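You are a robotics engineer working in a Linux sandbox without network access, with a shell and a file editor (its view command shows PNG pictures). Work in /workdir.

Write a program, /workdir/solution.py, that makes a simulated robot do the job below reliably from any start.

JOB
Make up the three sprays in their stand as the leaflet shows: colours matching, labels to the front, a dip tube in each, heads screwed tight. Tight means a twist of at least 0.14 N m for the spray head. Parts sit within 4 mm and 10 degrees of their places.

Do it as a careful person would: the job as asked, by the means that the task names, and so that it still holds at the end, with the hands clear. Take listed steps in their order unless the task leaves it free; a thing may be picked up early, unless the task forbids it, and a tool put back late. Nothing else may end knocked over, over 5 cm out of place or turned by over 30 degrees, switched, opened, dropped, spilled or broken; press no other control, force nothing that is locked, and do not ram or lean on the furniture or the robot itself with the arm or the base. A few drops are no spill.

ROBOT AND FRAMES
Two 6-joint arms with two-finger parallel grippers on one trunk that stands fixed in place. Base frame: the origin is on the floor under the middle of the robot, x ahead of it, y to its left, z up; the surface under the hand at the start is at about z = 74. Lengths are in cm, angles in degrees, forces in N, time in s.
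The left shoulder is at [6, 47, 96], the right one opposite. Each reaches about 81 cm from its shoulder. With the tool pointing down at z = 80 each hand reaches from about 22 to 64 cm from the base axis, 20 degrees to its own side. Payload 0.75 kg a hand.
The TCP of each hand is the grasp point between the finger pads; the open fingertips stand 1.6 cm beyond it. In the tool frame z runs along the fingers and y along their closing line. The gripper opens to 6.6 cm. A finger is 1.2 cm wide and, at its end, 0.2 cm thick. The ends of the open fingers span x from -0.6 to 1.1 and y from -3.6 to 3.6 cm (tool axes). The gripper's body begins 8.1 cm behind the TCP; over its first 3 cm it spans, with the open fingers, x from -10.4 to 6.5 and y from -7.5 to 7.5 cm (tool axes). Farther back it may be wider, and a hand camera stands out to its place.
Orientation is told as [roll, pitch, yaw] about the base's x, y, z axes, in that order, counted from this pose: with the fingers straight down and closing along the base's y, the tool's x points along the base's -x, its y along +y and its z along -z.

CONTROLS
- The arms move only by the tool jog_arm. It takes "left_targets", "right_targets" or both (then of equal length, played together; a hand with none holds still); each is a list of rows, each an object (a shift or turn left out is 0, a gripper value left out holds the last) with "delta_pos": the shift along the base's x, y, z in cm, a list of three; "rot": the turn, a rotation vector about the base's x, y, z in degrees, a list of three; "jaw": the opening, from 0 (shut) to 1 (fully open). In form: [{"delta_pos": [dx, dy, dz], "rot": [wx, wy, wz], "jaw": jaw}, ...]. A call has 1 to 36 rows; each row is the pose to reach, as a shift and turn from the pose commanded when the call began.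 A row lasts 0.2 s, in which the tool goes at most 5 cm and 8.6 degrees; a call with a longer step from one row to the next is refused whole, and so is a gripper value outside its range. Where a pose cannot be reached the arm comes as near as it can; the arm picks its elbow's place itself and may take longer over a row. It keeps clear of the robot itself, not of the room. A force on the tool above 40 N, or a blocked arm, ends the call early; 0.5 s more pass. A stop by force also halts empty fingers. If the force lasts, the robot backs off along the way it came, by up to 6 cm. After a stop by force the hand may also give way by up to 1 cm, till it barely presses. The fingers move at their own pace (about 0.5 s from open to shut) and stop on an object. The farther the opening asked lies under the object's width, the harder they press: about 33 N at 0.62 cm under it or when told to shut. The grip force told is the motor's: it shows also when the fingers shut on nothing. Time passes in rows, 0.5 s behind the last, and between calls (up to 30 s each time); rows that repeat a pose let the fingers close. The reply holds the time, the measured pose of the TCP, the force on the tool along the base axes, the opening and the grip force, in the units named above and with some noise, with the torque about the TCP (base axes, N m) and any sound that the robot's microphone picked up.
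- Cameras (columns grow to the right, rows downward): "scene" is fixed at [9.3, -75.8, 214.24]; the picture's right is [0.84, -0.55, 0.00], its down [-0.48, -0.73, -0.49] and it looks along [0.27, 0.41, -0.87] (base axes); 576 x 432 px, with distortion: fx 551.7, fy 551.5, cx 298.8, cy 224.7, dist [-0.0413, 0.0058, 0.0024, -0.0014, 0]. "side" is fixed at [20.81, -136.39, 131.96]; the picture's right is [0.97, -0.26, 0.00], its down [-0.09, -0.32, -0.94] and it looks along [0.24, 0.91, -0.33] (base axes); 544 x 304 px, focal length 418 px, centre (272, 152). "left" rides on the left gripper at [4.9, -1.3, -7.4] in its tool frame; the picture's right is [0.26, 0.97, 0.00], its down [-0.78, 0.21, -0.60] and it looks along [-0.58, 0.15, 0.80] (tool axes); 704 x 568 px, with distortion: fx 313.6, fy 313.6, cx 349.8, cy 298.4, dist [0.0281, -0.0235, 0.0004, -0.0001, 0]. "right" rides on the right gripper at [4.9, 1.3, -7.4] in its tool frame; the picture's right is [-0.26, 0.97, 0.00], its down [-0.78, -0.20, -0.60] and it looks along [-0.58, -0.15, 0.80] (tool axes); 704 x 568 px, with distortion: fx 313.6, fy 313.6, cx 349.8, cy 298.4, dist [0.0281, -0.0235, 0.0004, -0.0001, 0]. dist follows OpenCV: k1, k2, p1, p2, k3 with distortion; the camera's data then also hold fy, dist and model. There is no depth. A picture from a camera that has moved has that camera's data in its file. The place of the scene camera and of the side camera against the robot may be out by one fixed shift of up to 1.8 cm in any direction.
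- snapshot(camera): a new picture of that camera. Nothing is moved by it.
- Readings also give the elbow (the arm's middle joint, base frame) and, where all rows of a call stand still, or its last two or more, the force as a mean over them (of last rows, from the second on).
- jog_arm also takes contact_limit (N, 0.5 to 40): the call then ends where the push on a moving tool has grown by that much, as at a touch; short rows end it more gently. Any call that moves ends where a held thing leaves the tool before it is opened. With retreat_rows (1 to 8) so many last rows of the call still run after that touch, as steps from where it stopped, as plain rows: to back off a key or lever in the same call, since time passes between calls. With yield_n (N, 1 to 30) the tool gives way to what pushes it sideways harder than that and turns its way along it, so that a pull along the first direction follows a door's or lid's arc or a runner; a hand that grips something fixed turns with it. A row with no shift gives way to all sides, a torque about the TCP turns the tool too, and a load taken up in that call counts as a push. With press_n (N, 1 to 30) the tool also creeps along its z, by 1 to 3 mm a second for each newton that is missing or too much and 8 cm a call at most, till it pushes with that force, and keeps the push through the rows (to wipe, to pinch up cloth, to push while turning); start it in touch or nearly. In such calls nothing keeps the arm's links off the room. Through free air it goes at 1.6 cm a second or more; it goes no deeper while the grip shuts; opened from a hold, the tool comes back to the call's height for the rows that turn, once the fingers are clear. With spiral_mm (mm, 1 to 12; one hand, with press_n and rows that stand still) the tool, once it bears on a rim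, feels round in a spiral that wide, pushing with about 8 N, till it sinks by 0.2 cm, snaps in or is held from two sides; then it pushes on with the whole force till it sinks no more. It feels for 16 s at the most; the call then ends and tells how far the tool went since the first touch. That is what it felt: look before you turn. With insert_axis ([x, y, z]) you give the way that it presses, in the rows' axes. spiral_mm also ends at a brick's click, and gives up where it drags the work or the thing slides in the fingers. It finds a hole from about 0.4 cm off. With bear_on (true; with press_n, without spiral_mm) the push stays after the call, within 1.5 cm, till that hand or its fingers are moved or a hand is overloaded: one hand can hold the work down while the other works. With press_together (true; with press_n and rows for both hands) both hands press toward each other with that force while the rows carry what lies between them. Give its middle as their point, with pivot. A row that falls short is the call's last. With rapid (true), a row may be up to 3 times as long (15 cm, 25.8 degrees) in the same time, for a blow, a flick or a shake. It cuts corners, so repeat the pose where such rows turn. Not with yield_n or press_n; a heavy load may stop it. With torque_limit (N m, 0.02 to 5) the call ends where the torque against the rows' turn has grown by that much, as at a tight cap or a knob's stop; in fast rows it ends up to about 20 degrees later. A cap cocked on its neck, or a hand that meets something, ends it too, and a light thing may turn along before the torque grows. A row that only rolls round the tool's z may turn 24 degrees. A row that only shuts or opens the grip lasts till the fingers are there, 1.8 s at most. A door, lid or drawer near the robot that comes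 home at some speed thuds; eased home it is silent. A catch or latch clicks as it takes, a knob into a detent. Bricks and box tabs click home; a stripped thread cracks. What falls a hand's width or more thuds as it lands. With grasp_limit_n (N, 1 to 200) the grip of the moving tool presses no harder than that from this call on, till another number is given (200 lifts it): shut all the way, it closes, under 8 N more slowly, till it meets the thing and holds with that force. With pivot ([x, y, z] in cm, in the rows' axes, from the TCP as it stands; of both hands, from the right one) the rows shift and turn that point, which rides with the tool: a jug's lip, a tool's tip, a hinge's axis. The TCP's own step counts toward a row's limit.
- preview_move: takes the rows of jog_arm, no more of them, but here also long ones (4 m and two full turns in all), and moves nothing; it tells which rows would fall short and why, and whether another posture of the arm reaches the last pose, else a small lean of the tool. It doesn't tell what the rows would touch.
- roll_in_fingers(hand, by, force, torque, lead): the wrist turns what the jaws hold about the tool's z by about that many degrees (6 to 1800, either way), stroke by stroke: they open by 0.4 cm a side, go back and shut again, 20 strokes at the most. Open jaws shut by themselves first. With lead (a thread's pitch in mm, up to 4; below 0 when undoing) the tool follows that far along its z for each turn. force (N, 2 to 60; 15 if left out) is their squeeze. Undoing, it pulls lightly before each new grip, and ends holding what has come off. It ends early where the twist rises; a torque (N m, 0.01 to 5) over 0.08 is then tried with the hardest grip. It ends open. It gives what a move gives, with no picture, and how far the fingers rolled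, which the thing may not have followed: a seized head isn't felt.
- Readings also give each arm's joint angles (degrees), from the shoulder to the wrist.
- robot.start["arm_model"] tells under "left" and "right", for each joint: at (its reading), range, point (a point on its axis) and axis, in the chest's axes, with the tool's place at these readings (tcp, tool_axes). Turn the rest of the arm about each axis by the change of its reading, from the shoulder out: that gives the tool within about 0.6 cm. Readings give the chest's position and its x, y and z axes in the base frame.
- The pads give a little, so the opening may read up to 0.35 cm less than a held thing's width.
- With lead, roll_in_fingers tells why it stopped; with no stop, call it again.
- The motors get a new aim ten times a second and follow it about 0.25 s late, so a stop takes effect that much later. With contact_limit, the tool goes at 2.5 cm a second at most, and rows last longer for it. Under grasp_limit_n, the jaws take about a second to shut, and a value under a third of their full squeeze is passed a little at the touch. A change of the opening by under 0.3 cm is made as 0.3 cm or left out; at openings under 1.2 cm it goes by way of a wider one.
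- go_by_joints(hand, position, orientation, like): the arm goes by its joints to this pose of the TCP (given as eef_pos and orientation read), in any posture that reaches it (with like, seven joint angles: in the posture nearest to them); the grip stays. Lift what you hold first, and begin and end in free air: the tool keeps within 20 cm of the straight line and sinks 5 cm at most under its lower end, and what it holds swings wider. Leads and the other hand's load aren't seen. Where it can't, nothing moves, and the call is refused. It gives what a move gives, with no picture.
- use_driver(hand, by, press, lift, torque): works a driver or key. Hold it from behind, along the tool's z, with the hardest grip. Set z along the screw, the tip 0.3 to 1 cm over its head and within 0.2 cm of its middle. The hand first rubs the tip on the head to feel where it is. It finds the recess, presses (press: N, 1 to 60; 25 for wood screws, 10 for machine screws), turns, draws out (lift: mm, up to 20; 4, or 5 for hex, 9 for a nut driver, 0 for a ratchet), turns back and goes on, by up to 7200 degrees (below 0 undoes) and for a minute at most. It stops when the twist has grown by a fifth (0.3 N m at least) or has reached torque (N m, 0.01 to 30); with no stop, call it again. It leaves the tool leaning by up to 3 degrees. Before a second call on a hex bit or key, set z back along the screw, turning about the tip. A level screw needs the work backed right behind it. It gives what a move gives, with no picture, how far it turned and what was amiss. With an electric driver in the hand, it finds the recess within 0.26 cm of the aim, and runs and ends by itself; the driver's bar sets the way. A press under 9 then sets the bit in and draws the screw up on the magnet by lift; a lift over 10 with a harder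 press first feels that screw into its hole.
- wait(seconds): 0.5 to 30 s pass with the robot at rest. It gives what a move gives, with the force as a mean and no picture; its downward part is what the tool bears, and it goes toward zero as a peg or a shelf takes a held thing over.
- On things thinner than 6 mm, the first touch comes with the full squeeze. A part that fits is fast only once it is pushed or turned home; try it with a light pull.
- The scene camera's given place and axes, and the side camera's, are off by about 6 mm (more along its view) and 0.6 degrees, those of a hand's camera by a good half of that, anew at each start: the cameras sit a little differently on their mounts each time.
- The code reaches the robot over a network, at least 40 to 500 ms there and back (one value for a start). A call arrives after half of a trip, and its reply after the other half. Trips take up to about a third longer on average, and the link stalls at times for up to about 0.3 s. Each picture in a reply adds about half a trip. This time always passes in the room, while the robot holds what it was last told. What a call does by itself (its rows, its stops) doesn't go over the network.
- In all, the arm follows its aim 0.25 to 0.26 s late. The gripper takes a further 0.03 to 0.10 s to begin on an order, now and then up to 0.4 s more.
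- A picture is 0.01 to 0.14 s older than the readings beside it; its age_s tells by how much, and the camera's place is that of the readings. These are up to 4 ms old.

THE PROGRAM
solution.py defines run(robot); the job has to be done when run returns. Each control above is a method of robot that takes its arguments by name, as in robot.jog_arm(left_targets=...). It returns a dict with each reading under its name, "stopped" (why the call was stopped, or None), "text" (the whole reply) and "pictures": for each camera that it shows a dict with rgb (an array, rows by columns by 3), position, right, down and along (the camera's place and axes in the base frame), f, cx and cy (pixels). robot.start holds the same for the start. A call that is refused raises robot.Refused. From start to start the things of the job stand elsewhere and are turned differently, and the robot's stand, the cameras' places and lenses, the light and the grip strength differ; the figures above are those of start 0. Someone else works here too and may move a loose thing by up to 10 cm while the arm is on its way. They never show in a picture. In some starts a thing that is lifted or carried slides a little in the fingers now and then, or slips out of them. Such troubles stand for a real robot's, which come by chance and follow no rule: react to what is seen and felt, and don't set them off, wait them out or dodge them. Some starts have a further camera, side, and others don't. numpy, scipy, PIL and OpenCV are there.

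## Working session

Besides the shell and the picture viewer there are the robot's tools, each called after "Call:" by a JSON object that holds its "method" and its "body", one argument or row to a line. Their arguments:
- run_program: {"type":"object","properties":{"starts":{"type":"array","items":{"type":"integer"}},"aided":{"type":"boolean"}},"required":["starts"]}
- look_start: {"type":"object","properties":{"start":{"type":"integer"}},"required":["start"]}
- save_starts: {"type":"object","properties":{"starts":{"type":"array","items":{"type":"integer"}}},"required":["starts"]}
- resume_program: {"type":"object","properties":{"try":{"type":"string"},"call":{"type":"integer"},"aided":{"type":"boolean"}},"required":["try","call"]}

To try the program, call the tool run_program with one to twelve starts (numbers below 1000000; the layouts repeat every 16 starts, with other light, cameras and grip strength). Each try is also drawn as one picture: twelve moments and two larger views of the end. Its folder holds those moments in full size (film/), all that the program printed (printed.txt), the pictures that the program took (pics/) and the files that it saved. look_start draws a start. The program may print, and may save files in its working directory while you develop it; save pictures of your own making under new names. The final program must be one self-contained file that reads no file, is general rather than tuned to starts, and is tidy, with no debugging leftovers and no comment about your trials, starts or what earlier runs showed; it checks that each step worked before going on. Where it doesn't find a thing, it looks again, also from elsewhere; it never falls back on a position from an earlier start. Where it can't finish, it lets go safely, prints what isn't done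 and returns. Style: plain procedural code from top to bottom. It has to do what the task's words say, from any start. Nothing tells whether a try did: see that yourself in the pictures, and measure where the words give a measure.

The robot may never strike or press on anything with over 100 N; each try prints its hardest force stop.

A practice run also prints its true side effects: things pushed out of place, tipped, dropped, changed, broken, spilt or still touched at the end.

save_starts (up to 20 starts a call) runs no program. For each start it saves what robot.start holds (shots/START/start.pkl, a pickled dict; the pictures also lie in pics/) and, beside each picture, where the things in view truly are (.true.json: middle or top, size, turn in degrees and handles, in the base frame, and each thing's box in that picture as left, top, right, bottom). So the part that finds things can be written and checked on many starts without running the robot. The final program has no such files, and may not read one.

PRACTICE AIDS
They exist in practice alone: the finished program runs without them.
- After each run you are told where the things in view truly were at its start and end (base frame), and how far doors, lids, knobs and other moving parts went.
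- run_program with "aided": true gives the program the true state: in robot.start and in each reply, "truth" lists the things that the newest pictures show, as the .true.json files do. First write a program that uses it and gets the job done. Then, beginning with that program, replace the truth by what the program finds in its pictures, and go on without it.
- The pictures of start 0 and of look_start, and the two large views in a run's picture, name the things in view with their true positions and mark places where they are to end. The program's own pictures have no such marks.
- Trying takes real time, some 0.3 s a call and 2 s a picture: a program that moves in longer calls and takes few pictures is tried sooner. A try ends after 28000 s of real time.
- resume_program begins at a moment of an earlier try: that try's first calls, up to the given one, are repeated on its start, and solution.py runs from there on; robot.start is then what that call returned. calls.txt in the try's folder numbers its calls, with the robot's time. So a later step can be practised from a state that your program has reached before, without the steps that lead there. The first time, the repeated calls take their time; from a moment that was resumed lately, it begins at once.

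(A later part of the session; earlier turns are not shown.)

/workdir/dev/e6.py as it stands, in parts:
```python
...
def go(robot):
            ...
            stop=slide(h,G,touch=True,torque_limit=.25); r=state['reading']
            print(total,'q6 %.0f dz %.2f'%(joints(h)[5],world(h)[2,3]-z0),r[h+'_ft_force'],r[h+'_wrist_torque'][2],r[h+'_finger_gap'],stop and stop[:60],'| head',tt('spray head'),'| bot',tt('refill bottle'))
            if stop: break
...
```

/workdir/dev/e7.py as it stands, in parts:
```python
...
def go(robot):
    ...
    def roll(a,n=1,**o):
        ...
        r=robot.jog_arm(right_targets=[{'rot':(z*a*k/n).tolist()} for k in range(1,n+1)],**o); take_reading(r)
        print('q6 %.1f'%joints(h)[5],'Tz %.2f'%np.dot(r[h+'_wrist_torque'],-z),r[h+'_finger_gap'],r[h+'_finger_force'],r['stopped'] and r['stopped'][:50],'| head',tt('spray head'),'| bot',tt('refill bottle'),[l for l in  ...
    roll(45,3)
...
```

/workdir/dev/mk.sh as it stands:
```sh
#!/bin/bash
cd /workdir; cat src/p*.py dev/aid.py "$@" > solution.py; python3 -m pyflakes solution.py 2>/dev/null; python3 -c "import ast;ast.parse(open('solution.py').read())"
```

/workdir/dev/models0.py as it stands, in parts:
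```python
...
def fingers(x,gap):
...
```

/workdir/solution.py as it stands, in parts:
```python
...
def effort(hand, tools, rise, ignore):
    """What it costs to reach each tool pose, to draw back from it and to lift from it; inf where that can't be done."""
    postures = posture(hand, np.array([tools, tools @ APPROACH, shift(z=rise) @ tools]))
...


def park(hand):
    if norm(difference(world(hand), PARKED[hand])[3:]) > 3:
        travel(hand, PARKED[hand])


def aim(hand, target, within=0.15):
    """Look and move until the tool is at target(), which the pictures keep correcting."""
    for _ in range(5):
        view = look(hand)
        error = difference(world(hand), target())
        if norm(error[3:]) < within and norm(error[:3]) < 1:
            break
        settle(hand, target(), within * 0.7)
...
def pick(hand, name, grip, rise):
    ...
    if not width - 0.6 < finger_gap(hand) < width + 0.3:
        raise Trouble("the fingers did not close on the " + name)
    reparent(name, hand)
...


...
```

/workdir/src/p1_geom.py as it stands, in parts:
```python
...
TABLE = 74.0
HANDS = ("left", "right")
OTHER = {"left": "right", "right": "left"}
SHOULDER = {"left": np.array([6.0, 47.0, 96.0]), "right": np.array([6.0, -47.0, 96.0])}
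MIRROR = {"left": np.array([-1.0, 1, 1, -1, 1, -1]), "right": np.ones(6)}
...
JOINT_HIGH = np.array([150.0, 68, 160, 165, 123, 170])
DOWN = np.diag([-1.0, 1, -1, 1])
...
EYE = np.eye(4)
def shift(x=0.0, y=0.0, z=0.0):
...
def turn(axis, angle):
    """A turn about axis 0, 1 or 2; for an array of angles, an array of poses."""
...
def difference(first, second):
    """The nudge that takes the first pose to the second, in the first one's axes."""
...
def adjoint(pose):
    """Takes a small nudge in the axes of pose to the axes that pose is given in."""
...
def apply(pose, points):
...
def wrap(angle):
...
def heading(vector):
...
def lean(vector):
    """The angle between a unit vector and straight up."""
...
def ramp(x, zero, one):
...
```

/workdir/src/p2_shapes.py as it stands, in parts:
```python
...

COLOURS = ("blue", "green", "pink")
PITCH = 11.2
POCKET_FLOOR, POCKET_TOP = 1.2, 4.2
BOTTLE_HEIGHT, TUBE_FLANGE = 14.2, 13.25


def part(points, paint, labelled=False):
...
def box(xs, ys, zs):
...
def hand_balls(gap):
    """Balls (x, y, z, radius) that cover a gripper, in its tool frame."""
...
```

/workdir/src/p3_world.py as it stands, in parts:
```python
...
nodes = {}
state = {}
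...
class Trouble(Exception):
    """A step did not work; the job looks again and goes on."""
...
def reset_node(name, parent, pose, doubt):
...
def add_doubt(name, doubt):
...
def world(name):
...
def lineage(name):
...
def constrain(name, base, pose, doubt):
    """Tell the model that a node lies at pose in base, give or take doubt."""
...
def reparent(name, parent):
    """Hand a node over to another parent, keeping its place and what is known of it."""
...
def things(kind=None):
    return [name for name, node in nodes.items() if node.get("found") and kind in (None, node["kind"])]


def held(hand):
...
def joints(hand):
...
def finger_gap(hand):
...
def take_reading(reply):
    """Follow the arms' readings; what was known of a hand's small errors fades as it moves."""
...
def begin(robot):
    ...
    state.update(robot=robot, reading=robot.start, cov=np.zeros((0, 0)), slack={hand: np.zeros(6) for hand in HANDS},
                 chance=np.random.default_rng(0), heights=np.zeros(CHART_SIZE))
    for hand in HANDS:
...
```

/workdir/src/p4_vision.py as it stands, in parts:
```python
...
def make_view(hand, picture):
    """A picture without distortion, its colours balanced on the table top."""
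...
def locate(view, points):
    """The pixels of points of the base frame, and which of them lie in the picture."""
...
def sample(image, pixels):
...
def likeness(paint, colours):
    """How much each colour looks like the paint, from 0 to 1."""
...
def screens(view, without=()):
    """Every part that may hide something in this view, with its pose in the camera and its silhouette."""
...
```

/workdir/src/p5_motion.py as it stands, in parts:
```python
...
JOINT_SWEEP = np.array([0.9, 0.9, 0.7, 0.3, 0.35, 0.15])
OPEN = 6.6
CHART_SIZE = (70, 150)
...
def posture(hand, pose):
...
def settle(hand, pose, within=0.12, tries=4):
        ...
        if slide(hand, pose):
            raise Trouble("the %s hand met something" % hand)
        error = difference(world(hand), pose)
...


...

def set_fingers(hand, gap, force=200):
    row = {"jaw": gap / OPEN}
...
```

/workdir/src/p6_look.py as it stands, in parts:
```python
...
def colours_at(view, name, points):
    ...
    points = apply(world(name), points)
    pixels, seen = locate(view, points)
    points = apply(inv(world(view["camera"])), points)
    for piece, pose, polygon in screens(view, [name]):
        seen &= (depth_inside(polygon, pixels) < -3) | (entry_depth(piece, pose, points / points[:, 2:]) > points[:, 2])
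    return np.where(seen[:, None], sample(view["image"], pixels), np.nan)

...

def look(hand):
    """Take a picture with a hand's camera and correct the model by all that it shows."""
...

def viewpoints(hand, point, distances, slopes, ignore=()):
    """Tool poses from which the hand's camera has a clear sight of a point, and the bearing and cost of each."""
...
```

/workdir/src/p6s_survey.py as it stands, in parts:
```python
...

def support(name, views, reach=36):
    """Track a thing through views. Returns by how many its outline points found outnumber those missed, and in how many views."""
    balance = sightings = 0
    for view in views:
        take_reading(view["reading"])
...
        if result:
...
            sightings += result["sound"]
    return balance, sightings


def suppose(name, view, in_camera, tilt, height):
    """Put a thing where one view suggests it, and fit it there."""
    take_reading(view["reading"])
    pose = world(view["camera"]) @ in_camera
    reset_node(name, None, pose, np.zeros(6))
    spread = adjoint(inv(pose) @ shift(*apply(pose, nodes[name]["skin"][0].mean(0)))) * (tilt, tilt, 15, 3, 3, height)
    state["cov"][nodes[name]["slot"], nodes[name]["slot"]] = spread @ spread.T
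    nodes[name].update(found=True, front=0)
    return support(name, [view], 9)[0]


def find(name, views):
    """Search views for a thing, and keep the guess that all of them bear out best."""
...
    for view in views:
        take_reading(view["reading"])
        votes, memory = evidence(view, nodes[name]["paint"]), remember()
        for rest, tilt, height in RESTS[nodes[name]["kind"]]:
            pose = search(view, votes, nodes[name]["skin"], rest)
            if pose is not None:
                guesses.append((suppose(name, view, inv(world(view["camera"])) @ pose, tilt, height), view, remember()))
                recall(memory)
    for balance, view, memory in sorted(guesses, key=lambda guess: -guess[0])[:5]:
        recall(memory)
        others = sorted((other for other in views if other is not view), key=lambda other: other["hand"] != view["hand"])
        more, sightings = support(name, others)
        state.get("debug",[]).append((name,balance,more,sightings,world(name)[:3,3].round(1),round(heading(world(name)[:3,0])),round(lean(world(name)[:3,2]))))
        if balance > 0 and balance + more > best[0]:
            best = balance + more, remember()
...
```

View /workdir/m.png

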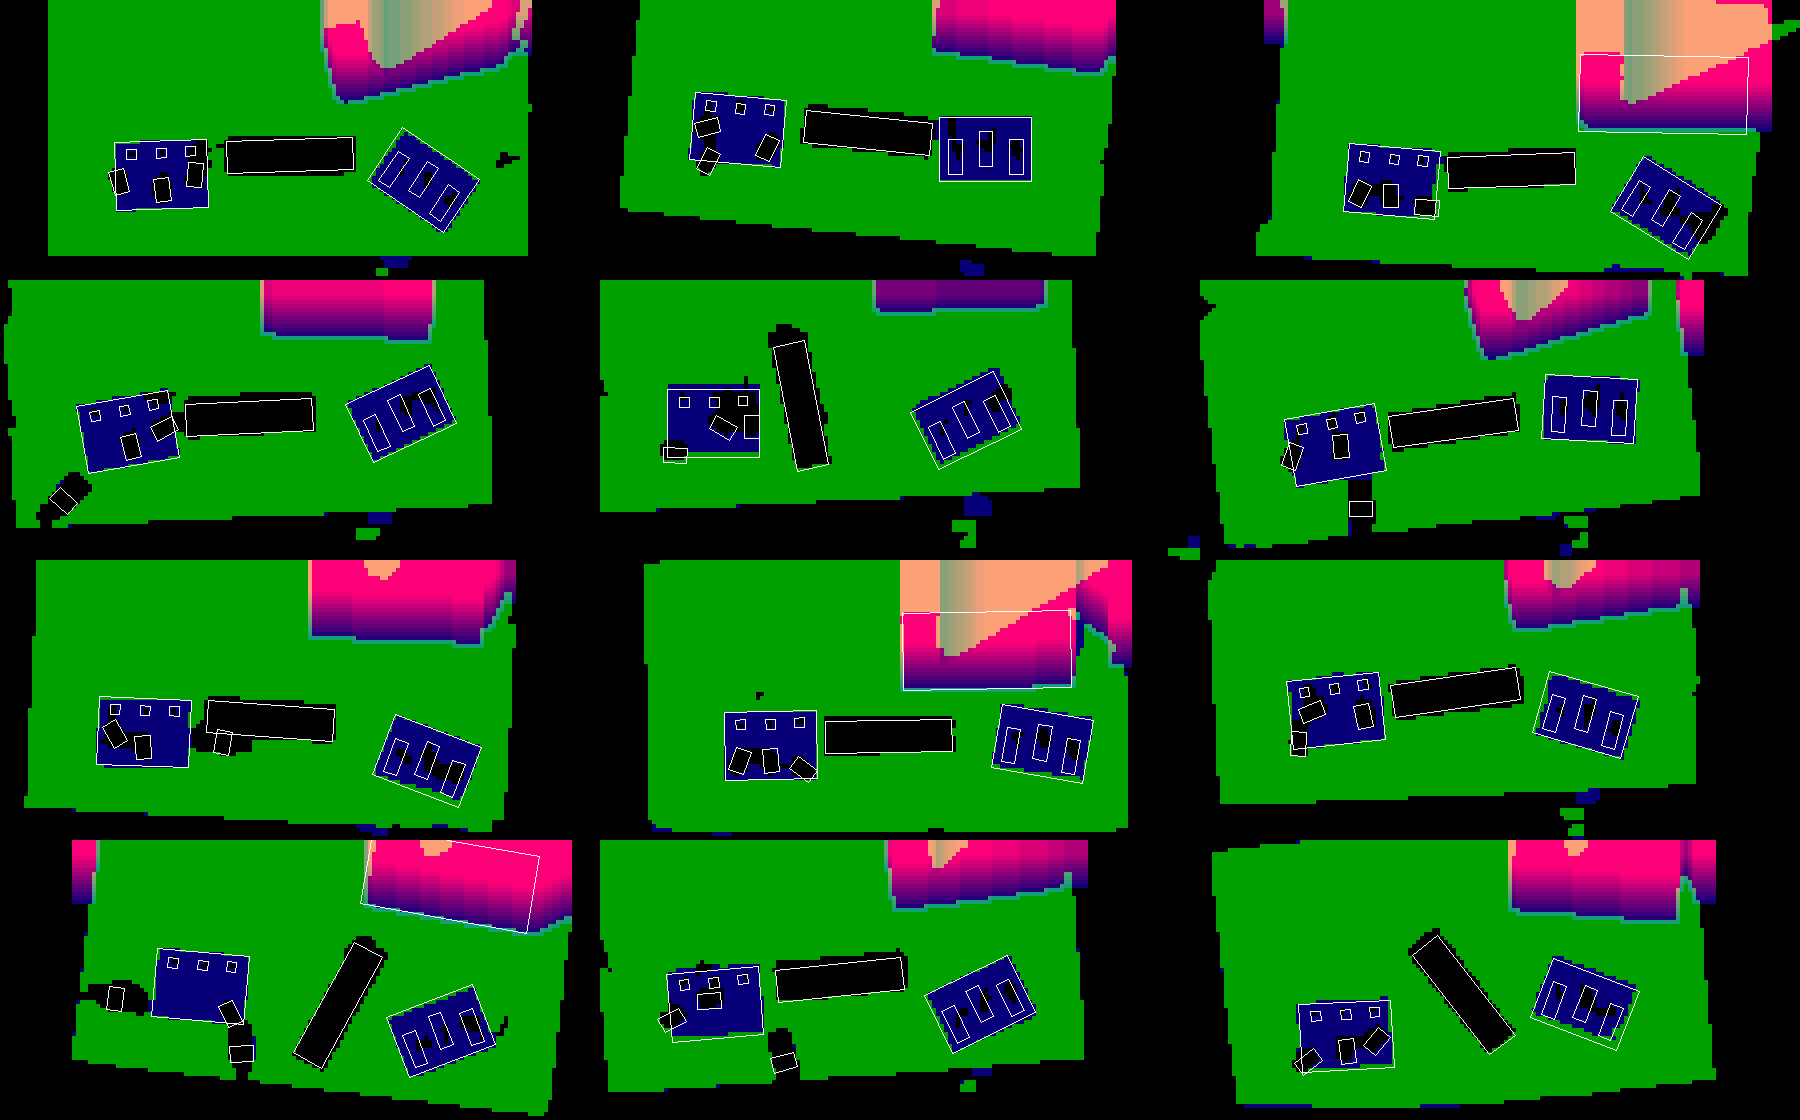

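```bash
cd /workdir; python3 - <<'E'
p='src/p3_world.py'; s=open(p).read()
s=s.replace('''    return [name for name, node in nodes.items() if node.get("found") and kind in (None, node["kind"])]
''','''    """The things whose places are known."""
    return [name for name, node in nodes.items() if "kind" in node and kind in (None, node["kind"])
            and all(nodes[link].get("found", True) for link in lineage(name))]


def family(name):
    return [other for other in things() if name in lineage(other)]
''')
s=s.replace("chance=np.random.default_rng(0), heights=np.zeros(CHART_SIZE))","chance=np.random.default_rng(0), heights=np.zeros(CHART_SIZE), surveys=0)")
open(p,'w').write(s)

p='src/p6_look.py'; s=open(p).read()
a=s.index('def look(hand):'); b=s.index('def viewpoints(')
s=s[:a]+'''def photograph(hand):
    take_reading(state["robot"].wait(seconds=0.5))
    view = make_view(hand, state["robot"].snapshot(camera=hand)["pictures"][hand])
    if finger_gap(hand) > 6 and nodes[hand].get("sightings", 0) < 3:
        result = track(view, hand)
        nodes[hand]["sightings"] = nodes[hand].get("sightings", 0) + bool(result and result["sound"])
    return view


def look(hand):
    """Take a picture with a hand's camera and correct the model by all that it shows. Returns the fits."""
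    view = photograph(hand)
    return {name: track(view, name) for kind in KINDS for name in things(kind)}


def seen(fits, name):
    return bool(fits[name] and fits[name]["sound"])


def missed(fits, name):
    return bool(fits[name] and not fits[name]["sound"] and fits[name]["missed"] > 15)


'''+s[b:]
s=s.replace('''    pixels, seen = locate(view, points)
    points = apply(inv(world(view["camera"])), points)
    for piece, pose, polygon in screens(view, [name]):
        seen &= ''','''    pixels, shown = locate(view, points)
    points = apply(inv(world(view["camera"])), points)
    for piece, pose, polygon in screens(view, [name]):
        shown &= ''').replace("np.where(seen[:, None], sample","np.where(shown[:, None], sample")
a=s.index('def viewpoints(')
s=s[:a]+'''def viewpoints(hand, point, bearings, slopes, ignore):
    """Tool poses from which the hand's camera has a clear sight of a point, and the cost of each."""
    bearing, slope, roll = np.repeat(box(bearings, slopes, range(0, 360, 30)), 3, 0).T
    distance = np.resize((21, 28, 36), len(roll))
    cameras = shift(*point) @ turn(2, bearing) @ turn(1, 90 + slope) @ turn(2, roll)
    cameras[:, :3, 3] -= cameras[:, :3, 2] * distance[:, None]
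    tools = cameras @ turn(0, -15) @ inv(nodes[hand + " camera"]["pose"])
    postures = posture(hand, tools)
    good = leeway(postures) > 4
    if held(hand) or not good.any():
        return tools, np.full(len(tools), np.inf)
    tools, postures, eyes = tools[good], postures[good], cameras[good, None, :3, 3]
    free = clearance(hand, postures, hand_balls(OPEN))
    sight = room(point + (eyes - point) * np.linspace(0.15, 1, 12)[:, None], 0, [*ignore, TABLE])
    costs = 3 * ramp(free, 6, 2) + 6 * ramp(sight, 2.5, 0) + distance[good] / 5 + norm((postures - joints(hand)) * JOINT_SWEEP, axis=1) / 50
    return tools, np.where(free > 2, costs, np.inf)


def go_and_see(hands, point, bearings, slopes, ignore):
    """Take the hand that suits best to a viewpoint. Returns that hand, or None if there is no viewpoint."""
    options = []
    for hand in hands:
        tools, costs = viewpoints(hand, point, bearings, slopes, ignore)
        options += [(costs[k], hand, tools[k]) for k in np.argsort(costs)[:3] if np.isfinite(costs[k])]
    for _, hand, tool in sorted(options, key=lambda option: option[0]):
        if route(hand, posture(hand, tool)):
            travel(hand, tool, OPEN)
            return hand
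    return None


'''
open(p,'w').write(s)

p='src/p2_shapes.py'; s=open(p).read()
s=s.replace('''COLOURS = ("blue", "green", "pink")
''','''KINDS = ("stand", "bottle", "head", "tube")
COLOURS = ("blue", "green", "pink")
''').replace('''BOTTLE_HEIGHT, TUBE_FLANGE = 14.2, 13.25
''','''BOTTLE_HEIGHT, TUBE_FLANGE = 14.2, 13.25
HEAD_LOOSE, HEAD_TIGHT, THREAD = 13.4, 12.6, 720.0
''')
open(p,'w').write(s)

p='src/p5_motion.py'; s=open(p).read()
s=s.replace('''def set_fingers(''','''def park(hand):
    parked = shift(28, SHOULDER[hand][1], 106) @ DOWN
    if norm(difference(world(hand), parked)[3:]) > 3:
        travel(hand, parked)


def relax(hand):
    """Take the aim back to where the hand is, so that it no longer pushes."""
    jog(hand, [joints(hand)])


def set_fingers(''')
open(p,'w').write(s)

p='src/p6s_survey.py'; s=open(p).read()
a=s.index('def support(')
s=s[:a]+'''def support(name, views, reach=36):
    """Track a thing through views. Returns by how many its outline points found outnumber those missed."""
    balance = 0
    for view in views:
        take_reading(view["reading"])
        result = track(view, name, reach)
        if result:
            balance += result["good"] * (result["surprise"] < 6) - result["missed"]
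    return balance


def put_down(name, pose, tilt, turned, across, height):
    """Take a thing to lie loose at a pose, with these doubts about its middle."""
    reset_node(name, None, pose, np.zeros(6))
    spread = adjoint(inv(pose) @ shift(*apply(pose, nodes[name]["skin"][0].mean(0)))) * (tilt, tilt, turned, across, across, height)
    state["cov"][nodes[name]["slot"], nodes[name]["slot"]] = spread @ spread.T


def seats(name):
    """The places that a thing is made for and that are free, as the parent and the pose in it."""
    kind, colour = nodes[name]["kind"], nodes[name]["colour"]
    if kind == "bottle" and "stand" in things():
        return [("stand", shift((COLOURS.index(colour) - 1) * PITCH, 0, POCKET_FLOOR))]
    standing = [bottle for bottle in things("bottle") if nodes[bottle]["parent"] == "stand"]
    if kind == "tube":
        return [(bottle, shift(z=BOTTLE_HEIGHT - TUBE_FLANGE)) for bottle in standing if family(bottle) == [bottle]]
    return [(bottle, shift(z=HEAD_LOOSE)) for bottle in standing if kind == "head" and nodes[bottle]["colour"] == colour]


def find(name, views):
    """Search views for a thing, and keep the guess that all of them bear out best."""
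    nodes[name].update(found=False, front=0)
    before, guesses, best = remember(), [], (25, None)
    for view in views:
        take_reading(view["reading"])
        votes, memory = evidence(view, nodes[name]["paint"]), remember()
        for rest, tilt, height in RESTS[nodes[name]["kind"]]:
            pose = search(view, votes, nodes[name]["skin"], rest)
            if pose is not None:
                put_down(name, pose, tilt, 15, 3, height)
                nodes[name]["found"] = True
                guesses.append((support(name, [view], 9), view, remember()))
                recall(memory)
    guesses = sorted((guess for guess in guesses if guess[0] > 0), key=lambda guess: -guess[0])[:5]
    for parent, pose in seats(name):
        for yaw in range(0, 360, 30) if nodes[name]["kind"] == "head" else [0]:
            reset_node(name, parent, pose @ turn(2, yaw), (1, 1, 10, 0.15, 0.15, 0.3 if nodes[name]["kind"] == "head" else 0.05))
            nodes[name]["found"] = True
            guesses.append((0, {"hand": "right"}, remember()))
    for balance, first, memory in guesses:
        recall(memory)
        balance += support(name, sorted((view for view in views if view is not first), key=lambda view: view["hand"] != first["hand"]))
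        balance *= 1.5 if nodes[name]["parent"] else 1
        if balance > best[0]:
            best = balance, remember()
    recall(best[1] or before)


def chart(views):
    """Map where the table is bare, and how high boards and the leaflet stand on it."""
    bare, low, white = np.zeros((3, len(CELLS)), bool)
    for view in views:
        take_reading(view["reading"])
        pixels, shown = locate(view, CELLS)
        image, hidden = cv2.blur(view["image"], (3, 3)), filled(view, [polygon for _, _, polygon in screens(view)], 2)
        shown[shown] = ~hidden[tuple(np.int32(pixels[shown, ::-1].T))]
        for cells, paint in ((bare, "table"), (low, "table or wood"), (white, "white")):
            cells[shown] |= likeness(paint, sample(image, pixels[shown])) > 0.8
    bare, low, white = (cells.reshape(CHART_SIZE) for cells in (bare, low, white))
    bare, low = ndimage.binary_opening(bare, np.ones((2, 2))), ndimage.binary_opening(low, np.ones((3, 3)))
    within = (CELLS[:, 0] > 45).reshape(CHART_SIZE) & (low.sum(0) > 8)
    leaflet = ndimage.binary_opening(ndimage.binary_closing(white & within, np.ones((5, 5))) & ~low, np.ones((4, 4)))
    heights = ndimage.maximum_filter(np.minimum(2.2 * np.cumsum(leaflet, 0), 28), 3)
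    for board in patches(ndimage.binary_opening(low & ~bare, np.ones((2, 2)))):
        heights = np.maximum(heights, 0.8 * board)
    free = next(patches(bare), bare) & (heights == 0)
    state.update(heights=heights, free=ndimage.distance_transform_edt(np.pad(free, 1))[1:-1, 1:-1] - 0.5)


def patches(cells):
    """The large connected patches of cells, the largest first, each filled out to its convex hull."""
    labels = ndimage.label(cells)[0]
    sizes = np.bincount(labels.ravel())[1:]
    for label in np.argsort(-sizes)[:(sizes > 25).sum()] + 1:
        hull = cv2.convexHull(cv2.findNonZero(np.uint8(labels == label)))
        yield cv2.fillConvexPoly(np.zeros(CHART_SIZE, np.uint8), hull, 1) > 0


def take_stock(views):
    """Find all things anew, but for those that are seen to be still in a hand or in their seats."""
    reading = state["reading"]
    for name in things():
        nodes[name]["found"] = bool(nodes[name]["parent"])
    for name in [name for kind in KINDS for name in nodes if nodes[name].get("kind") == kind]:
        if name in things() and nodes[name]["parent"] not in HANDS and support(name, views) < -20:
            nodes[name]["found"] = False
        if not nodes[name]["found"]:
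            find(name, views)
            if nodes[name]["front"] < 0:
                flip(name)
    chart(views)
    take_reading(reading)


def survey():
    """Look over the table with both hands; from somewhat other places each time."""
    views = []
    for hand in HANDS:
        park(OTHER[hand])
        for place in SURVEY[hand]:
            *place, yaw = place + state["chance"].uniform(-1, 1, 4) * (3, 5, 1, 20) * ramp(state["surveys"], 0, 3)
            pose = shift(*place) @ turn(2, yaw) @ DOWN
            q = posture(hand, pose)
            if leeway(q) > 0 and clearance(hand, q, np.vstack([hand_balls(OPEN)] + carried(hand))) > 1.5 and route(hand, q):
                travel(hand, pose)
                views.append(photograph(hand))
    state["surveys"] += 1
    take_stock(views)


'''
open(p,'w').write(s)
E
cat > src/p7_handle.py <<'E'
# ---------------------------------------------------------------- picking and placing

# Height of the grip on the thing, how far beyond the TCP it lies, the thing's width there, the squeeze.
GRIP = {"stand": (3.1, 0.6, 4.9, 200), "bottle": (13.25, 0.7, 2.58, 25), "tube": (13.95, 1.25, 1.18, 18), "head": (5.0, 0.6, 2.3, 200)}
# How high a thing has to rise to come clear of its seat, and of where it stands at first.
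SEAT_DEPTH = {"bottle": POCKET_TOP - POCKET_FLOOR, "tube": TUBE_FLANGE, "head": BOTTLE_HEIGHT + 0.2 - HEAD_LOOSE}
FIRST_RISE = {"stand": 0.0, "bottle": 4.5, "tube": 7.0, "head": 4.5}
TILTS = np.array([0, 8, -8, 15, -15, 22, -22, 30, -30, 45, -45, 60, -60, 75, -75, 90, -90])
SIDES = turn(2, np.arange(0, 360, 15))
APPROACH = shift(z=-4.0)


def grips(kind):
    """The tool poses at which a thing can be held, in its own axes, by side and tilt; tilted above 0, the camera is on top."""
    height, depth = GRIP[kind][:2]
    return SIDES[:, None] @ shift(z=height) @ turn(1, TILTS) @ DOWN @ shift(0 if kind == "head" else -0.25, 0, -depth)


def rise(name, parent):
    kind = nodes[name]["kind"]
    return SEAT_DEPTH[kind] + 1.6 if parent else FIRST_RISE[kind]


def effort(hand, tools, lift, ignore):
    """What it costs to reach each tool pose, to draw back from it and to lift from it; inf where that can't be done."""
    postures = posture(hand, np.array([tools, tools @ APPROACH, shift(z=lift) @ tools]))
    spare = leeway(postures).min(0)
    costs = np.where(spare > 1, 3 * ramp(spare, 14, 0) ** 2, np.inf)
    good = np.isfinite(costs)
    if good.any():
        free = clearance(hand, postures[:2, good].reshape(-1, 6), hand_balls(OPEN), ignore, alone=True).reshape(2, -1).min(0)
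        costs[good] += np.where(free > -0.2, 3 * ramp(free, 1.5, -0.2) ** 2, np.inf)
    return costs


def grip_costs(name, parent, pose):
    """The cost of each grip, by hand, side and tilt, on a thing at a pose in a parent."""
    tools, ignore = world(parent) @ pose @ grips(nodes[name]["kind"]), family(name) + lineage(parent)[:1]
    return np.array([effort(hand, tools, rise(name, parent), ignore) for hand in HANDS]) + (TILTS / 30) ** 2


def usable(name, costs):
    """Costs with the sides ruled out from which a flat thing can't be gripped."""
    flat = nodes[name]["kind"] in ("head", "stand")
    return costs + np.where(flat & (np.arange(len(SIDES)) % (len(SIDES) // 2) > 0), np.inf, 0)[:, None]


def is_holding(hand, name):
    width = GRIP[nodes[name]["kind"]][2]
    return width - 0.55 < finger_gap(hand) < width + 0.45


def aim(hand, target, within, names, cameras):
    """Look and move until the tool is at target(), which the pictures keep correcting. The named things have to be in them."""
    for _ in range(6):
        if held(hand):
            add_doubt(held(hand), (0.3, 0.3, 0.3, 0.04, 0.04, 0.04))
        fits = [look(camera) for camera in cameras]
        for name in names:
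            if not any(seen(fit, name) for fit in fits):
                raise Trouble("the %s is not where it was" % name)
        error = difference(world(hand), target())
        if norm(error[3:]) < within and norm(error[:3]) < 1:
            break
        settle(hand, target(), within * 0.7)
    return fits


def grasp(hand, name, grip):
    park(OTHER[hand])
    travel(hand, world(name) @ grip @ APPROACH, OPEN)
    if not nodes[name]["parent"] and not in_socket(name):
        add_doubt(name, (0.05, 0.05, 0.5, 0.1, 0.1, 0.01))
    aim(hand, lambda: world(name) @ grip @ APPROACH, 0.4, [name], [hand])
    settle(hand, world(name) @ grip)
    if missed(aim(hand, lambda: world(name) @ grip, 0.2, [], [hand])[0], name) and name != "stand":
        slide(hand, world(hand) @ APPROACH)
        aim(hand, lambda: world(name) @ grip @ APPROACH, 0.4, [name], [hand])
        settle(hand, world(name) @ grip)
    set_fingers(hand, 0, GRIP[nodes[name]["kind"]][3])
    if not is_holding(hand, name):
        raise Trouble("the fingers did not close on the " + name)


def loosen(name, angle, distance):
    """Allow for a held thing to have turned and slid between the fingers."""
    hand = nodes[name]["parent"]
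    spread = adjoint(inv(world(name)) @ world(hand)) * (angle / 3, angle, angle / 2, distance, distance / 2, distance)
    state["cov"][nodes[name]["slot"], nodes[name]["slot"]] += spread @ spread.T


def pick(hand, name, grip):
    grasp(hand, name, grip)
    lift = rise(name, nodes[name]["parent"])
    reparent(name, hand)
    loosen(name, 3, 0.2)
    if slide(hand, shift(z=lift) @ world(hand), 1.5) or not is_holding(hand, name):
        raise Trouble("the %s did not come up with the hand" % name)
    look(hand)


def release(hand, name, parent):
    relax(hand)
    set_fingers(hand, OPEN)
    reparent(name, parent)
    add_doubt(name, (1, 1, 2, 0.15, 0.15, 0.15))
    if slide(hand, world(hand) @ APPROACH):
        raise Trouble("the %s hand met something" % hand)


def misplacement(name, parent, pose):
    return difference(world(parent) @ pose, world(name))


def lower(hand, name, parent, pose):
    """Bring a held thing over its place, aim by the cameras and set it down there, still holding it."""
    kind, depth = nodes[name]["kind"], SEAT_DEPTH[nodes[name]["kind"]] if parent else 0

    def over(height):
        return lambda: shift(z=height) @ world(parent) @ pose @ inv(nodes[name]["pose"])

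    park(OTHER[hand])
    travel(hand, over(depth + 1.6)())
    loosen(name, 3, 0.3)
    fits, cameras, names = look(hand), [hand], [name] + lineage(parent)[:1]
    if parent and missed(fits, "stand") and not seen(fits, parent):
        raise Trouble("the stand is not where it was")
    mouth = apply(world(parent) @ pose, (0, 0, depth + 1))
    if kind == "head" or nodes[name].get("tries") or not all(seen(fits, other) for other in names):
        if go_and_see([OTHER[hand]], mouth, range(0, 360, 15), (10, 20, 30), family(name) + family(parent)):
            cameras.append(OTHER[hand])
    nodes[name]["tries"] = nodes[name].get("tries", 0) + 1
    aim(hand, over(depth + 1.6), 0.3, names, cameras)
    try:
        if parent:
            settle(hand, over(depth + 0.6)(), 0.1)
            aim(hand, over(depth + 0.6), 0.2 if kind == "tube" else 0.1, [], cameras)
        for height in (depth - 1.3, 0.3):
            if 0 < height and (slide(hand, over(height)(), 1, touch=True) or misplacement(name, parent, pose)[5] > height + 0.7):
                raise Trouble("the %s did not go into its seat" % name)
        slide(hand, over(-0.3)(), 1, touch=True)
        loosen(name, 1, 0.15)
        for camera in cameras:
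            look(camera)
        error = misplacement(name, parent, pose)
        note("lowered", name, error)
        if error[5] > 0.45 or not is_holding(hand, name):
            raise Trouble("the %s did not go into its seat" % name)
    except Trouble:
        if is_holding(hand, name):
            slide(hand, shift(z=depth + 1.6 - misplacement(name, parent, pose)[5]) @ world(hand), 1.5)
        raise
    nodes[name]["tries"] = 0


def place(hand, name, parent, pose):
    lower(hand, name, parent, pose)
    if nodes[name]["kind"] == "head" and parent:
        nodes[name].update(turned=0.0, tight=False)
        if lean(-world(hand)[:3, 2]) < 4:
            return twist(hand, name)
    release(hand, name, parent)
    constrain(name, parent, pose, (0.7, 0.7, 30, 0.3 if parent else 5, 0.3 if parent else 5, 0.05))
    fits = look(hand)
    note("placed", name, misplacement(name, parent, pose))
    if missed(fits, name):
        raise Trouble("the %s did not stay in its place" % name)


def free_spots(name, avoid=None):
    """Poses at which a thing can stand on the bare table with room round it."""
    spots = box(range(24, 56, 4), range(-46, 44, 4), [TABLE])
    spots = spots[state["free"][cells_at(spots)] > 4.5]
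    columns = spots[:, None] + box([0], [0], (2, 7, 12))
    spots = spots[room(columns, 0, family(name) + [TABLE]) > 6.5]
    if avoid is not None:
        spots = spots[cdist(spots[:, :2], avoid).min(1) > 12]
    return [shift(*spot) for spot in spots]


def first_costs(name):
    """The cost of each grip on a thing where it is now; of a held thing, only the grip that it is in."""
    node = nodes[name]
    if node["parent"] not in HANDS:
        costs = usable(name, grip_costs(name, node["parent"], node["pose"]))
        return costs + np.where([held(hand) for hand in HANDS], np.inf, 0)[:, None, None]
    likeness_of_grips = np.trace((node["pose"] @ grips(node["kind"]))[..., :3, :3], axis1=-2, axis2=-1)
    costs = np.full((2, *likeness_of_grips.shape), np.inf)
    costs[HANDS.index(node["parent"])].flat[likeness_of_grips.argmax()] = 0
    return costs


def last_costs(name, parent, pose):
    """The cost of each grip for setting a thing into its seat, where the hand's camera should see past it."""
    costs = usable(name, grip_costs(name, parent, pose)) + (TILTS / 20) ** 2 + np.where((TILTS < -15) | (TILTS > 22), 4, 0)
    return costs + (nodes[name]["kind"] == "head") * 3 * (TILTS != 0)


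def by_turn(first, second):
    """The sums of grip costs at two places, for each turn by SIDES that the thing is given at the second."""
    return np.array([first + np.roll(second, -k, 1) for k in range(len(SIDES))])


def plan_carry(name, parent, pose, avoid=None):
    """The best next leg of a thing's way to its seat: (cost, hand, grip, parent, pose). With avoid, to a spot clear of those points."""
    kind = nodes[name]["kind"]
    first, last = first_costs(name), last_costs(name, parent, pose)
    direct = by_turn(first, last)[:None if kind == "tube" else 1]
    options = [] if avoid is not None else [(direct, parent, pose)]
    if avoid is not None or direct.min() > 7:
        if kind == "tube":
            last = last.min(1, keepdims=True)
        stops = [seat for seat in seats(name) if seat[0] != parent] if kind == "tube" else [(None, spot) for spot in free_spots(name, avoid)]
        for stop, at_stop in stops:
            middle = (last_costs if stop else grip_costs)(name, stop, at_stop)
            onward = np.minimum(by_turn(last, middle).min((1, 2, 3)), np.inf if avoid is None else 8)
            way = norm((world(stop) @ at_stop - world(name))[:2, 3]) + norm((world(stop) @ at_stop - world(parent) @ pose)[:2, 3])
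            options.append((by_turn(first, middle) + onward[:, None, None, None] + 4 + way / 30, stop, at_stop))
    costs, stop, at_stop = min(options, key=lambda option: option[0].min(), default=(np.full((1, 1, 1, 1), np.inf), None, EYE))
    turned, hand, side, tilt = np.unravel_index(costs.argmin(), costs.shape)
    return costs.min(), HANDS[hand], grips(kind)[side, tilt], stop, at_stop @ SIDES[turned]


def carry(name, plan):
    cost, hand, grip, parent, pose = plan
    note("carry", name, hand, "to", parent, pose[:2, 3], "cost %.1f tilt %.0f" % (cost, lean(-grip[:3, 2])))
    if not np.isfinite(cost):
        raise Trouble("no hand can bring the %s to its place" % name)
    if held(hand) != name:
        pick(hand, name, grip)
    place(hand, name, parent, pose)


# ---------------------------------------------------------------- screwing

LAST_TURN = 45.0


def roll(hand, postures):
    """The wrist's angle, counted the way that screws a head down."""
    return postures[..., 5] * MIRROR[hand][5]


def stroke(hand, name, angle, pace):
    """Turn a held head clockwise about its own axis, pressing lightly. Returns why the robot stopped early, or None."""
    axis, start = shift(*world(name)[:3, 3]), roll(hand, joints(hand))
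    poses = [shift(z=-0.3 - part * (HEAD_LOOSE - HEAD_TIGHT) / THREAD) @ axis @ turn(2, -part) @ inv(axis) @ world(hand)
             for part in np.linspace(0, angle, 2 + int(angle / 10))]
    stop = follow(hand, np.array(poses), pace, touch=True, torque_limit=0.35)
    nodes[name]["turned"] += roll(hand, joints(hand)) - start
    note("stroke", name, "%.0f" % nodes[name]["turned"], "z %.2f" % world(name)[2, 3], state["reading"][hand + "_wrist_torque"][2], stop and stop[:70])
    return stop


def twist(hand, name):
    """Screw a held head down as far as the wrist goes or the head is tight, and let go of it."""
    node, bottle, stop = nodes[name], nodes[name]["colour"] + " bottle", None
    try:
        spare, left = JOINT_HIGH[5] - 8 - roll(hand, joints(hand)), THREAD - node["turned"]
        if left > LAST_TURN + 5:
            stop = stroke(hand, name, max(min(spare, left - LAST_TURN), 1), 2.0)
        if not stop and spare > left + 25:
            stop = stroke(hand, name, min(JOINT_HIGH[5] - 8 - roll(hand, joints(hand)), 2 * LAST_TURN), 0.25)
    finally:
        release(hand, name, bottle)
    height = HEAD_LOOSE - (HEAD_LOOSE - HEAD_TIGHT) * min(node["turned"] / THREAD, 1)
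    add_doubt(bottle, (0.3, 0.3, 3, 0.05, 0.05, 0.01))
    constrain(name, bottle, shift(z=height) @ turn(2, heading(node["pose"][:3, 0])), (1, 1, 30, 0.05, 0.05, 0.3))
    node["tight"] = bool(stop) and node["turned"] > THREAD - LAST_TURN
    if node["turned"] > 2 * THREAD:
        raise Trouble("the %s does not get tight" % name)


def tighten(name):
    """Take a new hold on a head, from above and with the wrist turned far back, and screw it on."""
    upright = grips("head")[::len(SIDES) // 2, 0]
    options = [(roll(hand, posture(hand, world(name) @ grip)), hand, side) for hand in HANDS for side, grip in enumerate(upright)
               if not held(hand) and leeway(posture(hand, world(name) @ grip @ APPROACH)) > 0]
    if not options:
        raise Trouble("no hand reaches the %s from above" % name)
    _, hand, side = min(options, key=lambda option: option[0] + 200 * (norm((world(option[1]) - world(name))[:3, 3]) > 15))
    grasp(hand, name, upright[side])
    reparent(name, hand)
    twist(hand, name)


E
cat > src/p8_job.py <<'E'
# ---------------------------------------------------------------- drawing the stand closer
# The heads are screwed on from straight above by the right hand, and the tubes come from the left one,
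# so every pocket has to be within the right hand's reach and one of them within the left hand's too.

POCKETS = box((-PITCH, 0, PITCH), [0], [0])
FOOTPRINT = box(np.linspace(-15.8, 15.8, 15), (-4, 0, 4), [0])


def placed(poses, points):
    return points @ poses[..., :3, :3].swapaxes(-1, -2) + poses[..., None, :3, 3]


def overreach(poses):
    """By how much a stand at each pose lies beyond easy reach."""
    left, right = (norm((placed(poses, POCKETS) - SHOULDER[hand])[..., :2], axis=-1) for hand in HANDS)
    return np.maximum(np.maximum(right.max(-1) - 53.5, 28 - right.min(-1)), left.min(-1) - 56).clip(0)


def pulls(pose, end):
    """Where the stand goes when it is pulled by a pocket, for each direction and each cm; pulled at an end, it trails."""
    ways = turn(2, np.arange(0, 360, 15))[:, :3, 0]
    hitch, along, path = apply(pose, POCKETS[end + 1]), np.tile(pose[:3, 0], (len(ways), 1)), []
    for length in range(25):
        along = along + end * ways / 21 * (length > 0)
        along /= norm(along, axis=1)[:, None]
        poses = turn(2, heading(along))
        poses[:, :3, 3] = hitch + length * ways - end * PITCH * along
        path.append(poses)
    return np.stack(path, 1)


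def in_the_way(poses):
    """For each loose bottle, whether it is in the way of a stand at each pose."""
    local = [placed(inv(poses), apply(world(name), nodes[name]["balls"][::5, :3])) for name in loose_bottles()]
    return np.array([((abs(points[..., :2]) < (17, 5.2)).all(-1)).any(-1) for points in local]).reshape(-1, *poses.shape[:-2])


def loose_bottles():
    return [name for name in things("bottle") if not nodes[name]["parent"]]


def pull_options(pose, blocked):
    """Every pull that keeps the stand on the bare table: (cost, end, path, bottles in the way)."""
    options = []
    for end in (-1, 0, 1):
        paths = pulls(pose, end)
        points = placed(paths, FOOTPRINT)
        free = ndimage.map_coordinates(state["free"], np.moveaxis(points[..., :2] - CELLS[0, :2], -1, 0), order=1)
        good = (free >= np.minimum(free[:, :1] - 0.5 + 0.1 * np.arange(25)[:, None], 1.5)).all(-1)
        good &= (paths[..., :3, 0] * end * (paths[:, 1:2] - paths[:, :1])[..., :3, 3]).sum(-1) > -0.3
        hitches = placed(paths, POCKETS[end + 1:end + 2])[..., 0, :2]
        far = np.min([np.maximum.accumulate(norm(hitches - SHOULDER[hand][:2], axis=-1), 1) for hand in HANDS], 0)
        good = np.logical_and.accumulate(good & (far < 68), 1)
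        hit = in_the_way(paths)
        hit = np.logical_or.accumulate(hit & (np.arange(25) > 2), -1) | blocked[:, None, None]
        costs = 3 + np.arange(25) * (0.15 if end else 0.3) + 3 * ramp(far, 58, 68) + 8 * (hit & ~blocked[:, None, None]).sum(0)
        options += [(costs[way, length], end, paths[way, :length + 1], hit[:, way, length]) for way, length in np.argwhere(good) if length > 2]
    return options


def best_of(options, count, weight):
    if not options:
        return []
    totals = np.array([option[0] for option in options]) + weight * overreach(np.array([option[2][-1] for option in options]))
    return [(totals[k], options[k]) for k in np.argsort(totals)[:count]]


def plan_pulls():
    """Ways to bring the stand within reach by one or two pulls, the best first: (end, path, whole path, bottles in the way)."""
    options = pull_options(world("stand"), np.zeros(len(loose_bottles()), bool))
    plans = [(total, end, path, path, hit) for total, (_, end, path, hit) in best_of(options, 40, 4)]
    for k in state["chance"].permutation(len(options))[:50].tolist() + [None] * 20:
        cost, end, path, hit = options[k] if k is not None else best_of(options, 200, 0.5)[state["chance"].integers(min(200, len(options)))][1]
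        plans += [(cost + total, end, path, np.vstack([path, more[2]]), more[3]) for total, more in best_of(pull_options(path[-1], hit), 1, 4)]
    return [plan[1:] for plan in sorted(plans, key=lambda plan: plan[0]) if overreach(plan[3][-1]) < overreach(world("stand")) - 1]


def pull_grip(end, path):
    """The best hand and grip for a pull, and their cost."""
    options = shift(end * PITCH) @ grips("stand")[::len(SIDES) // 2, :11].reshape(-1, 4, 4)
    tools = path[::-3, None] @ options
    tools[-1] = path[0] @ options
    costs = np.array([effort(hand, tools, 0, ["stand"]).max(0) + 3 * ramp(posture(hand, tools)[..., 2].min(0), 70, 30) for hand in HANDS])
    costs = np.nan_to_num(costs + np.tile(TILTS[:11] / 30, 2) ** 2, nan=np.inf, posinf=np.inf)
    hand, grip = np.unravel_index(costs.argmin(), costs.shape)
    return costs.min(), HANDS[hand], options[grip]


def pull(hand, grip, end, path):
    """Draw the stand along a path by one of its pockets; the soft arm trails, so it aims ahead by what it falls short."""
    grasp(hand, "stand", grip)
    hitch, in_hand = POCKETS[end + 1], inv(world(hand)) @ world("stand")
    tools, lead = path @ inv(path[0]) @ world(hand), np.zeros(3)
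    for poses in [tools[1:]] + [tools[-1:]] * 3:
        stop = follow(hand, shift(*lead) @ poses, 0.7, touch=True)
        short = (tools[-1] - world(hand))[:3, 3] * (1, 1, 0)
        note("pulled", short, state["reading"][hand + "_ft_force"], finger_gap(hand), stop)
        lead += short
        if stop or norm(short) < 0.8 or norm(lead) > 6 or not is_holding(hand, "stand"):
            break
    reached = apply(world(hand) @ in_hand, hitch)
    pose = path[norm(placed(path, hitch[None])[:, 0] - reached, axis=1).argmin()]
    pose = shift(*(reached - apply(pose, hitch))[:2]) @ pose
    relax(hand)
    set_fingers(hand, OPEN)
    reset_node("stand", None, pose, np.zeros(6))
    spread = adjoint(shift(*hitch)) * (0.1, 0.1, 4, 0.6, 0.4, 0.03)
    state["cov"][nodes["stand"]["slot"], nodes["stand"]["slot"]] = spread @ spread.T
    slide(hand, world(hand) @ APPROACH)
    look(hand)
    go_and_see([hand], apply(world("stand"), (0, 0, 2)), range(0, 360, 30), (50, 65), ["stand"])
    if not seen(look(hand), "stand"):
        raise Trouble("the stand is not where it was pulled to")


def draw_stand_closer():
    """Make one pull, or clear a bottle out of its way. Returns whether anything could be done."""
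    for end, path, whole, hit in plan_pulls()[:25]:
        if hit.any():
            name = loose_bottles()[hit.argmax()]
            plan = plan_carry(name, *seats(name)[0], avoid=placed(whole, POCKETS).reshape(-1, 3)[:, :2])
            if np.isfinite(plan[0]):
                carry(name, plan)
                return True
        else:
            cost, hand, grip = pull_grip(end, path)
            if cost < 9:
                note("pull", hand, end, len(path), path[0][:2, 3], "to", path[-1][:2, 3], "yaw %.0f cost %.1f" % (heading(path[-1][:3, 0]), cost))
                pull(hand, grip, end, path)
                return True
    return False


# ---------------------------------------------------------------- the job

def read_front(name):
    """Look at a face of a bottle or of the stand until it is clear which one is its front."""
    for _ in range(3):
        if abs(nodes[name]["front"]) < 0.5 and nodes[name]["parent"] not in HANDS:
            pose = world(name)
            upright = lean(pose[:3, 2]) < 45
            bearings = heading(pose[:3, 1]) + np.add.outer((0, 180), (-35, -18, 0, 18, 35)).ravel() + state["chance"].uniform(-8, 8)
            hand = go_and_see(HANDS, apply(pose, (0, 0, 6)), bearings, (25, 35, 45) if upright else (55, 70), family(name))
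            if hand and missed(look(hand), name):
                raise Trouble("the %s is not where it was" % name)
    if nodes[name]["front"] < 0:
        flip(name)


def bottle_is_set(name):
    return nodes[name]["parent"] == "stand" and (nodes[name]["pose"][0, 0] * nodes[name]["front"] >= 0 or family(name) != [name])


def tube_in(bottle):
    return next((name for name in things("tube") if nodes[name]["parent"] == bottle), None)


def next_step():
    """Do the next thing that the job needs. Returns False when nothing is left."""
    lost = [name for name in nodes if "kind" in nodes[name] and name not in things()]
    if lost:
        raise Trouble("the %s is not to be seen" % lost[0])
    in_hand = [held(hand) for hand in HANDS if held(hand)]
    read_front("stand")
    if overreach(world("stand")) > 2 and not in_hand and draw_stand_closer():
        return True
    bottles = sorted(things("bottle"), key=lambda name: -norm(apply(world("stand"), seats(name)[0][1][:3, 3]) - SHOULDER["left"]))
    for name in sorted(bottles, key=lambda name: name not in in_hand):
        if not bottle_is_set(name):
            read_front(name)
            carry(name, plan_carry(name, *seats(name)[0]))
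            return True
    for k, bottle in enumerate(bottles):
        if not tube_in(bottle):
            tubes = [name for name in things("tube") if name in in_hand or not in_hand and nodes[name]["parent"] not in bottles[:k]]
            plans = {name: plan_carry(name, bottle, shift(z=BOTTLE_HEIGHT - TUBE_FLANGE)) for name in tubes}
            carry(*min(plans.items(), key=lambda item: item[1][0]))
            return True
    for bottle in sorted(bottles, key=lambda name: nodes[name]["colour"] + " head" not in in_hand):
        name = nodes[bottle]["colour"] + " head"
        if nodes[name]["parent"] != bottle:
            # The head ends turned on its bottle as it began, and screwing takes the bottle round by its play in the pocket.
            carry(name, plan_carry(name, bottle, shift(z=HEAD_LOOSE) @ turn(2, 4)))
            return True
        if not nodes[name].get("tight"):
            tighten(name)
            return True
    return False


def get_clear():
    """After trouble: let go of nothing that is held, forget what has slipped, and draw the empty hands back."""
    for hand in HANDS:
        take_reading(state["robot"].wait(seconds=0.5))
        if held(hand) and not is_holding(hand, held(hand)):
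            nodes[held(hand)].update(found=False, parent=None)
        if not held(hand) and finger_gap(hand) < 6:
            set_fingers(hand, OPEN)
        if not held(hand) and world(hand)[2, 3] < 98 and leeway(posture(hand, world(hand) @ APPROACH)) > 0:
            slide(hand, world(hand) @ APPROACH)


def work(robot):
    add_thing("stand", "stand")
    for k, colour in enumerate(COLOURS):
        add_thing(colour + " bottle", "bottle", colour)
        add_thing(colour + " head", "head", colour)
        add_thing("dip tube %d" % (k + 1), "tube")
    steps = 0
    for attempt in range(8):
        try:
            if attempt:
                get_clear()
            survey()
            while steps < 70 and next_step():
                steps += 1
            break
        except (Trouble, robot.Refused) as trouble:
            note("TROUBLE", trouble)
    for hand in HANDS:
        park(hand)


E
cat > dev/aid.py <<'E'
# ---- development aids
import pickle, time, traceback, zlib
np.set_printoptions(precision=2, suppress=True, linewidth=200)
LOG=[]; NOTES=[]
def P(p,o=(0,0,0)): return shift(*p)@turn(2,o[2])@turn(1,o[1])@turn(0,o[0])@DOWN
def save():
    pickle.dump(LOG,open('log.pkl','wb')); open('notes.txt','w').write('\n'.join(NOTES)+'\n')
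def tpose(t):
    M=shift(t['centre'][0],t['centre'][1],t['foot_top_z'][0])@turn(2,t['yaw'])
    return M@shift(0.83) if t['name']=='spray head' else M
KIND={'spray stand':'stand','refill bottle':'bottle','dip tube':'tube','spray head':'head'}
def note(*a):
    s='c%s t%.0f '%(getattr(state['robot'],'n',0),state['reading']['time_s'])+' '.join(map(str,a)); NOTES.append(s)
    if a[0]=='TROUBLE': print(s[:150]); NOTES.append(traceback.format_exc(limit=-6))
    if a[0] in('lowered','placed') and state.get('truth'): NOTES.append('        '+terr(a[1]))
    if state.get('echo'): print(s)
def snap_model(): return dict(nodes={n:{k:v for k,v in d.items() if k not in('parts','balls','skin')}|({'tints':np.median(d['tints'],0)[None].repeat(300,0)} if 'tints' in d else {}) for n,d in nodes.items()},cov=state['cov'].copy(),slack=dict(state['slack']),more={k:state[k] for k in('heights','free','surveys') if k in state})
class Spy:
    """logs the pictures with the model as it stood before each"""
    def __init__(s,robot): s.r=robot; s.start=robot.start; s.Refused=robot.Refused; s.n=0
    def __getattr__(s,k):
        def f(**a):
            r=getattr(s.r,k)(**a); s.n+=1
            if r.get('truth') is not None: state['truth']=r['truth']
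            if r.get('stopped'): note('STOP',r['stopped'][:150])
            for l in r['text'].split('\n'):
                if any(w in l for w in('thud','crack','click','heard','sound')): note('SOUND',l[:150])
            if k=='snapshot':
                pic=dict(r['pictures'][a['camera']]); pic['jpg']=cv2.imencode('.jpg',pic.pop('rgb')[...,::-1],[cv2.IMWRITE_JPEG_QUALITY,96,cv2.IMWRITE_JPEG_SAMPLING_FACTOR,cv2.IMWRITE_JPEG_SAMPLING_FACTOR_444])[1]
                f=__import__('sys')._getframe(); tag=[]
                while f and f.f_code.co_name!='run': tag.append(f.f_code.co_name); f=f.f_back
                LOG.append(dict(tag='<'.join(t for t in tag if t not in('f','photograph','look','<listcomp>','work','next_step','go','carry')),cam=a['camera'],pic=pic,read={k:v for k,v in state['reading'].items() if k not in('pictures','arm_model')},truth=r.get('truth'),model=snap_model(),call=s.n))
            return r
        return f
_look=look
def look(h):
    F=_look(h); LOG[-1]['fits']={n:(f['count'],round(float(f['share']),2),round(f['surprise'],1)) for n,f in F.items() if f}
    NOTES.append('   #%d c%d %s %s: '%(len(LOG)-1,LOG[-1]['call'],h[0],LOG[-1]['tag'])+' '.join('%s(%d %.2f %.1f)'%(''.join(w[0] for w in n.split()),*f) for n,f in LOG[-1]['fits'].items()))
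    return F
def go(robot): work(robot)
def run(robot):
    begin(Spy(robot)); t0=time.process_time()
    try: go(state['robot'])
    except Exception as e:
        traceback.print_exc(limit=-4); NOTES.append(traceback.format_exc())
    finally: print('end t%.0f cpu%.0f calls%d pics%d'%(state['reading']['time_s'],time.process_time()-t0,state['robot'].n,len(LOG))); LOG.append(dict(tag='end',cam=None,model=snap_model())); save()
def terr(n):
    T=[t for t in state['truth'] if KIND.get(t['name'])==nodes[n]['kind']]
    if not T: return 'no truth'
    mid={'stand':(0,0,2.1),'bottle':(0,0,7.1),'tube':(0,0,7.2),'head':(-.83,0,3.5)}[nodes[n]['kind']]; c=apply(world(n),mid)
    t=min(T,key=lambda t:norm(c-t['centre'])); return 'true %s y%s t%s z%s | est-true %s y%.1f t%.1f'%(t['centre'],t['yaw'],t['tilt'],t['foot_top_z'],c-t['centre'],wrap(heading(world(n)[:3,0])-t['yaw']),lean(world(n)[:3,2]))
E
dev/mk.sh; df -h /workdir | tail -1; du -sh runs
```

```text
/dev/vda        252G  2.9G   79G   4% /
1005M	runs
```

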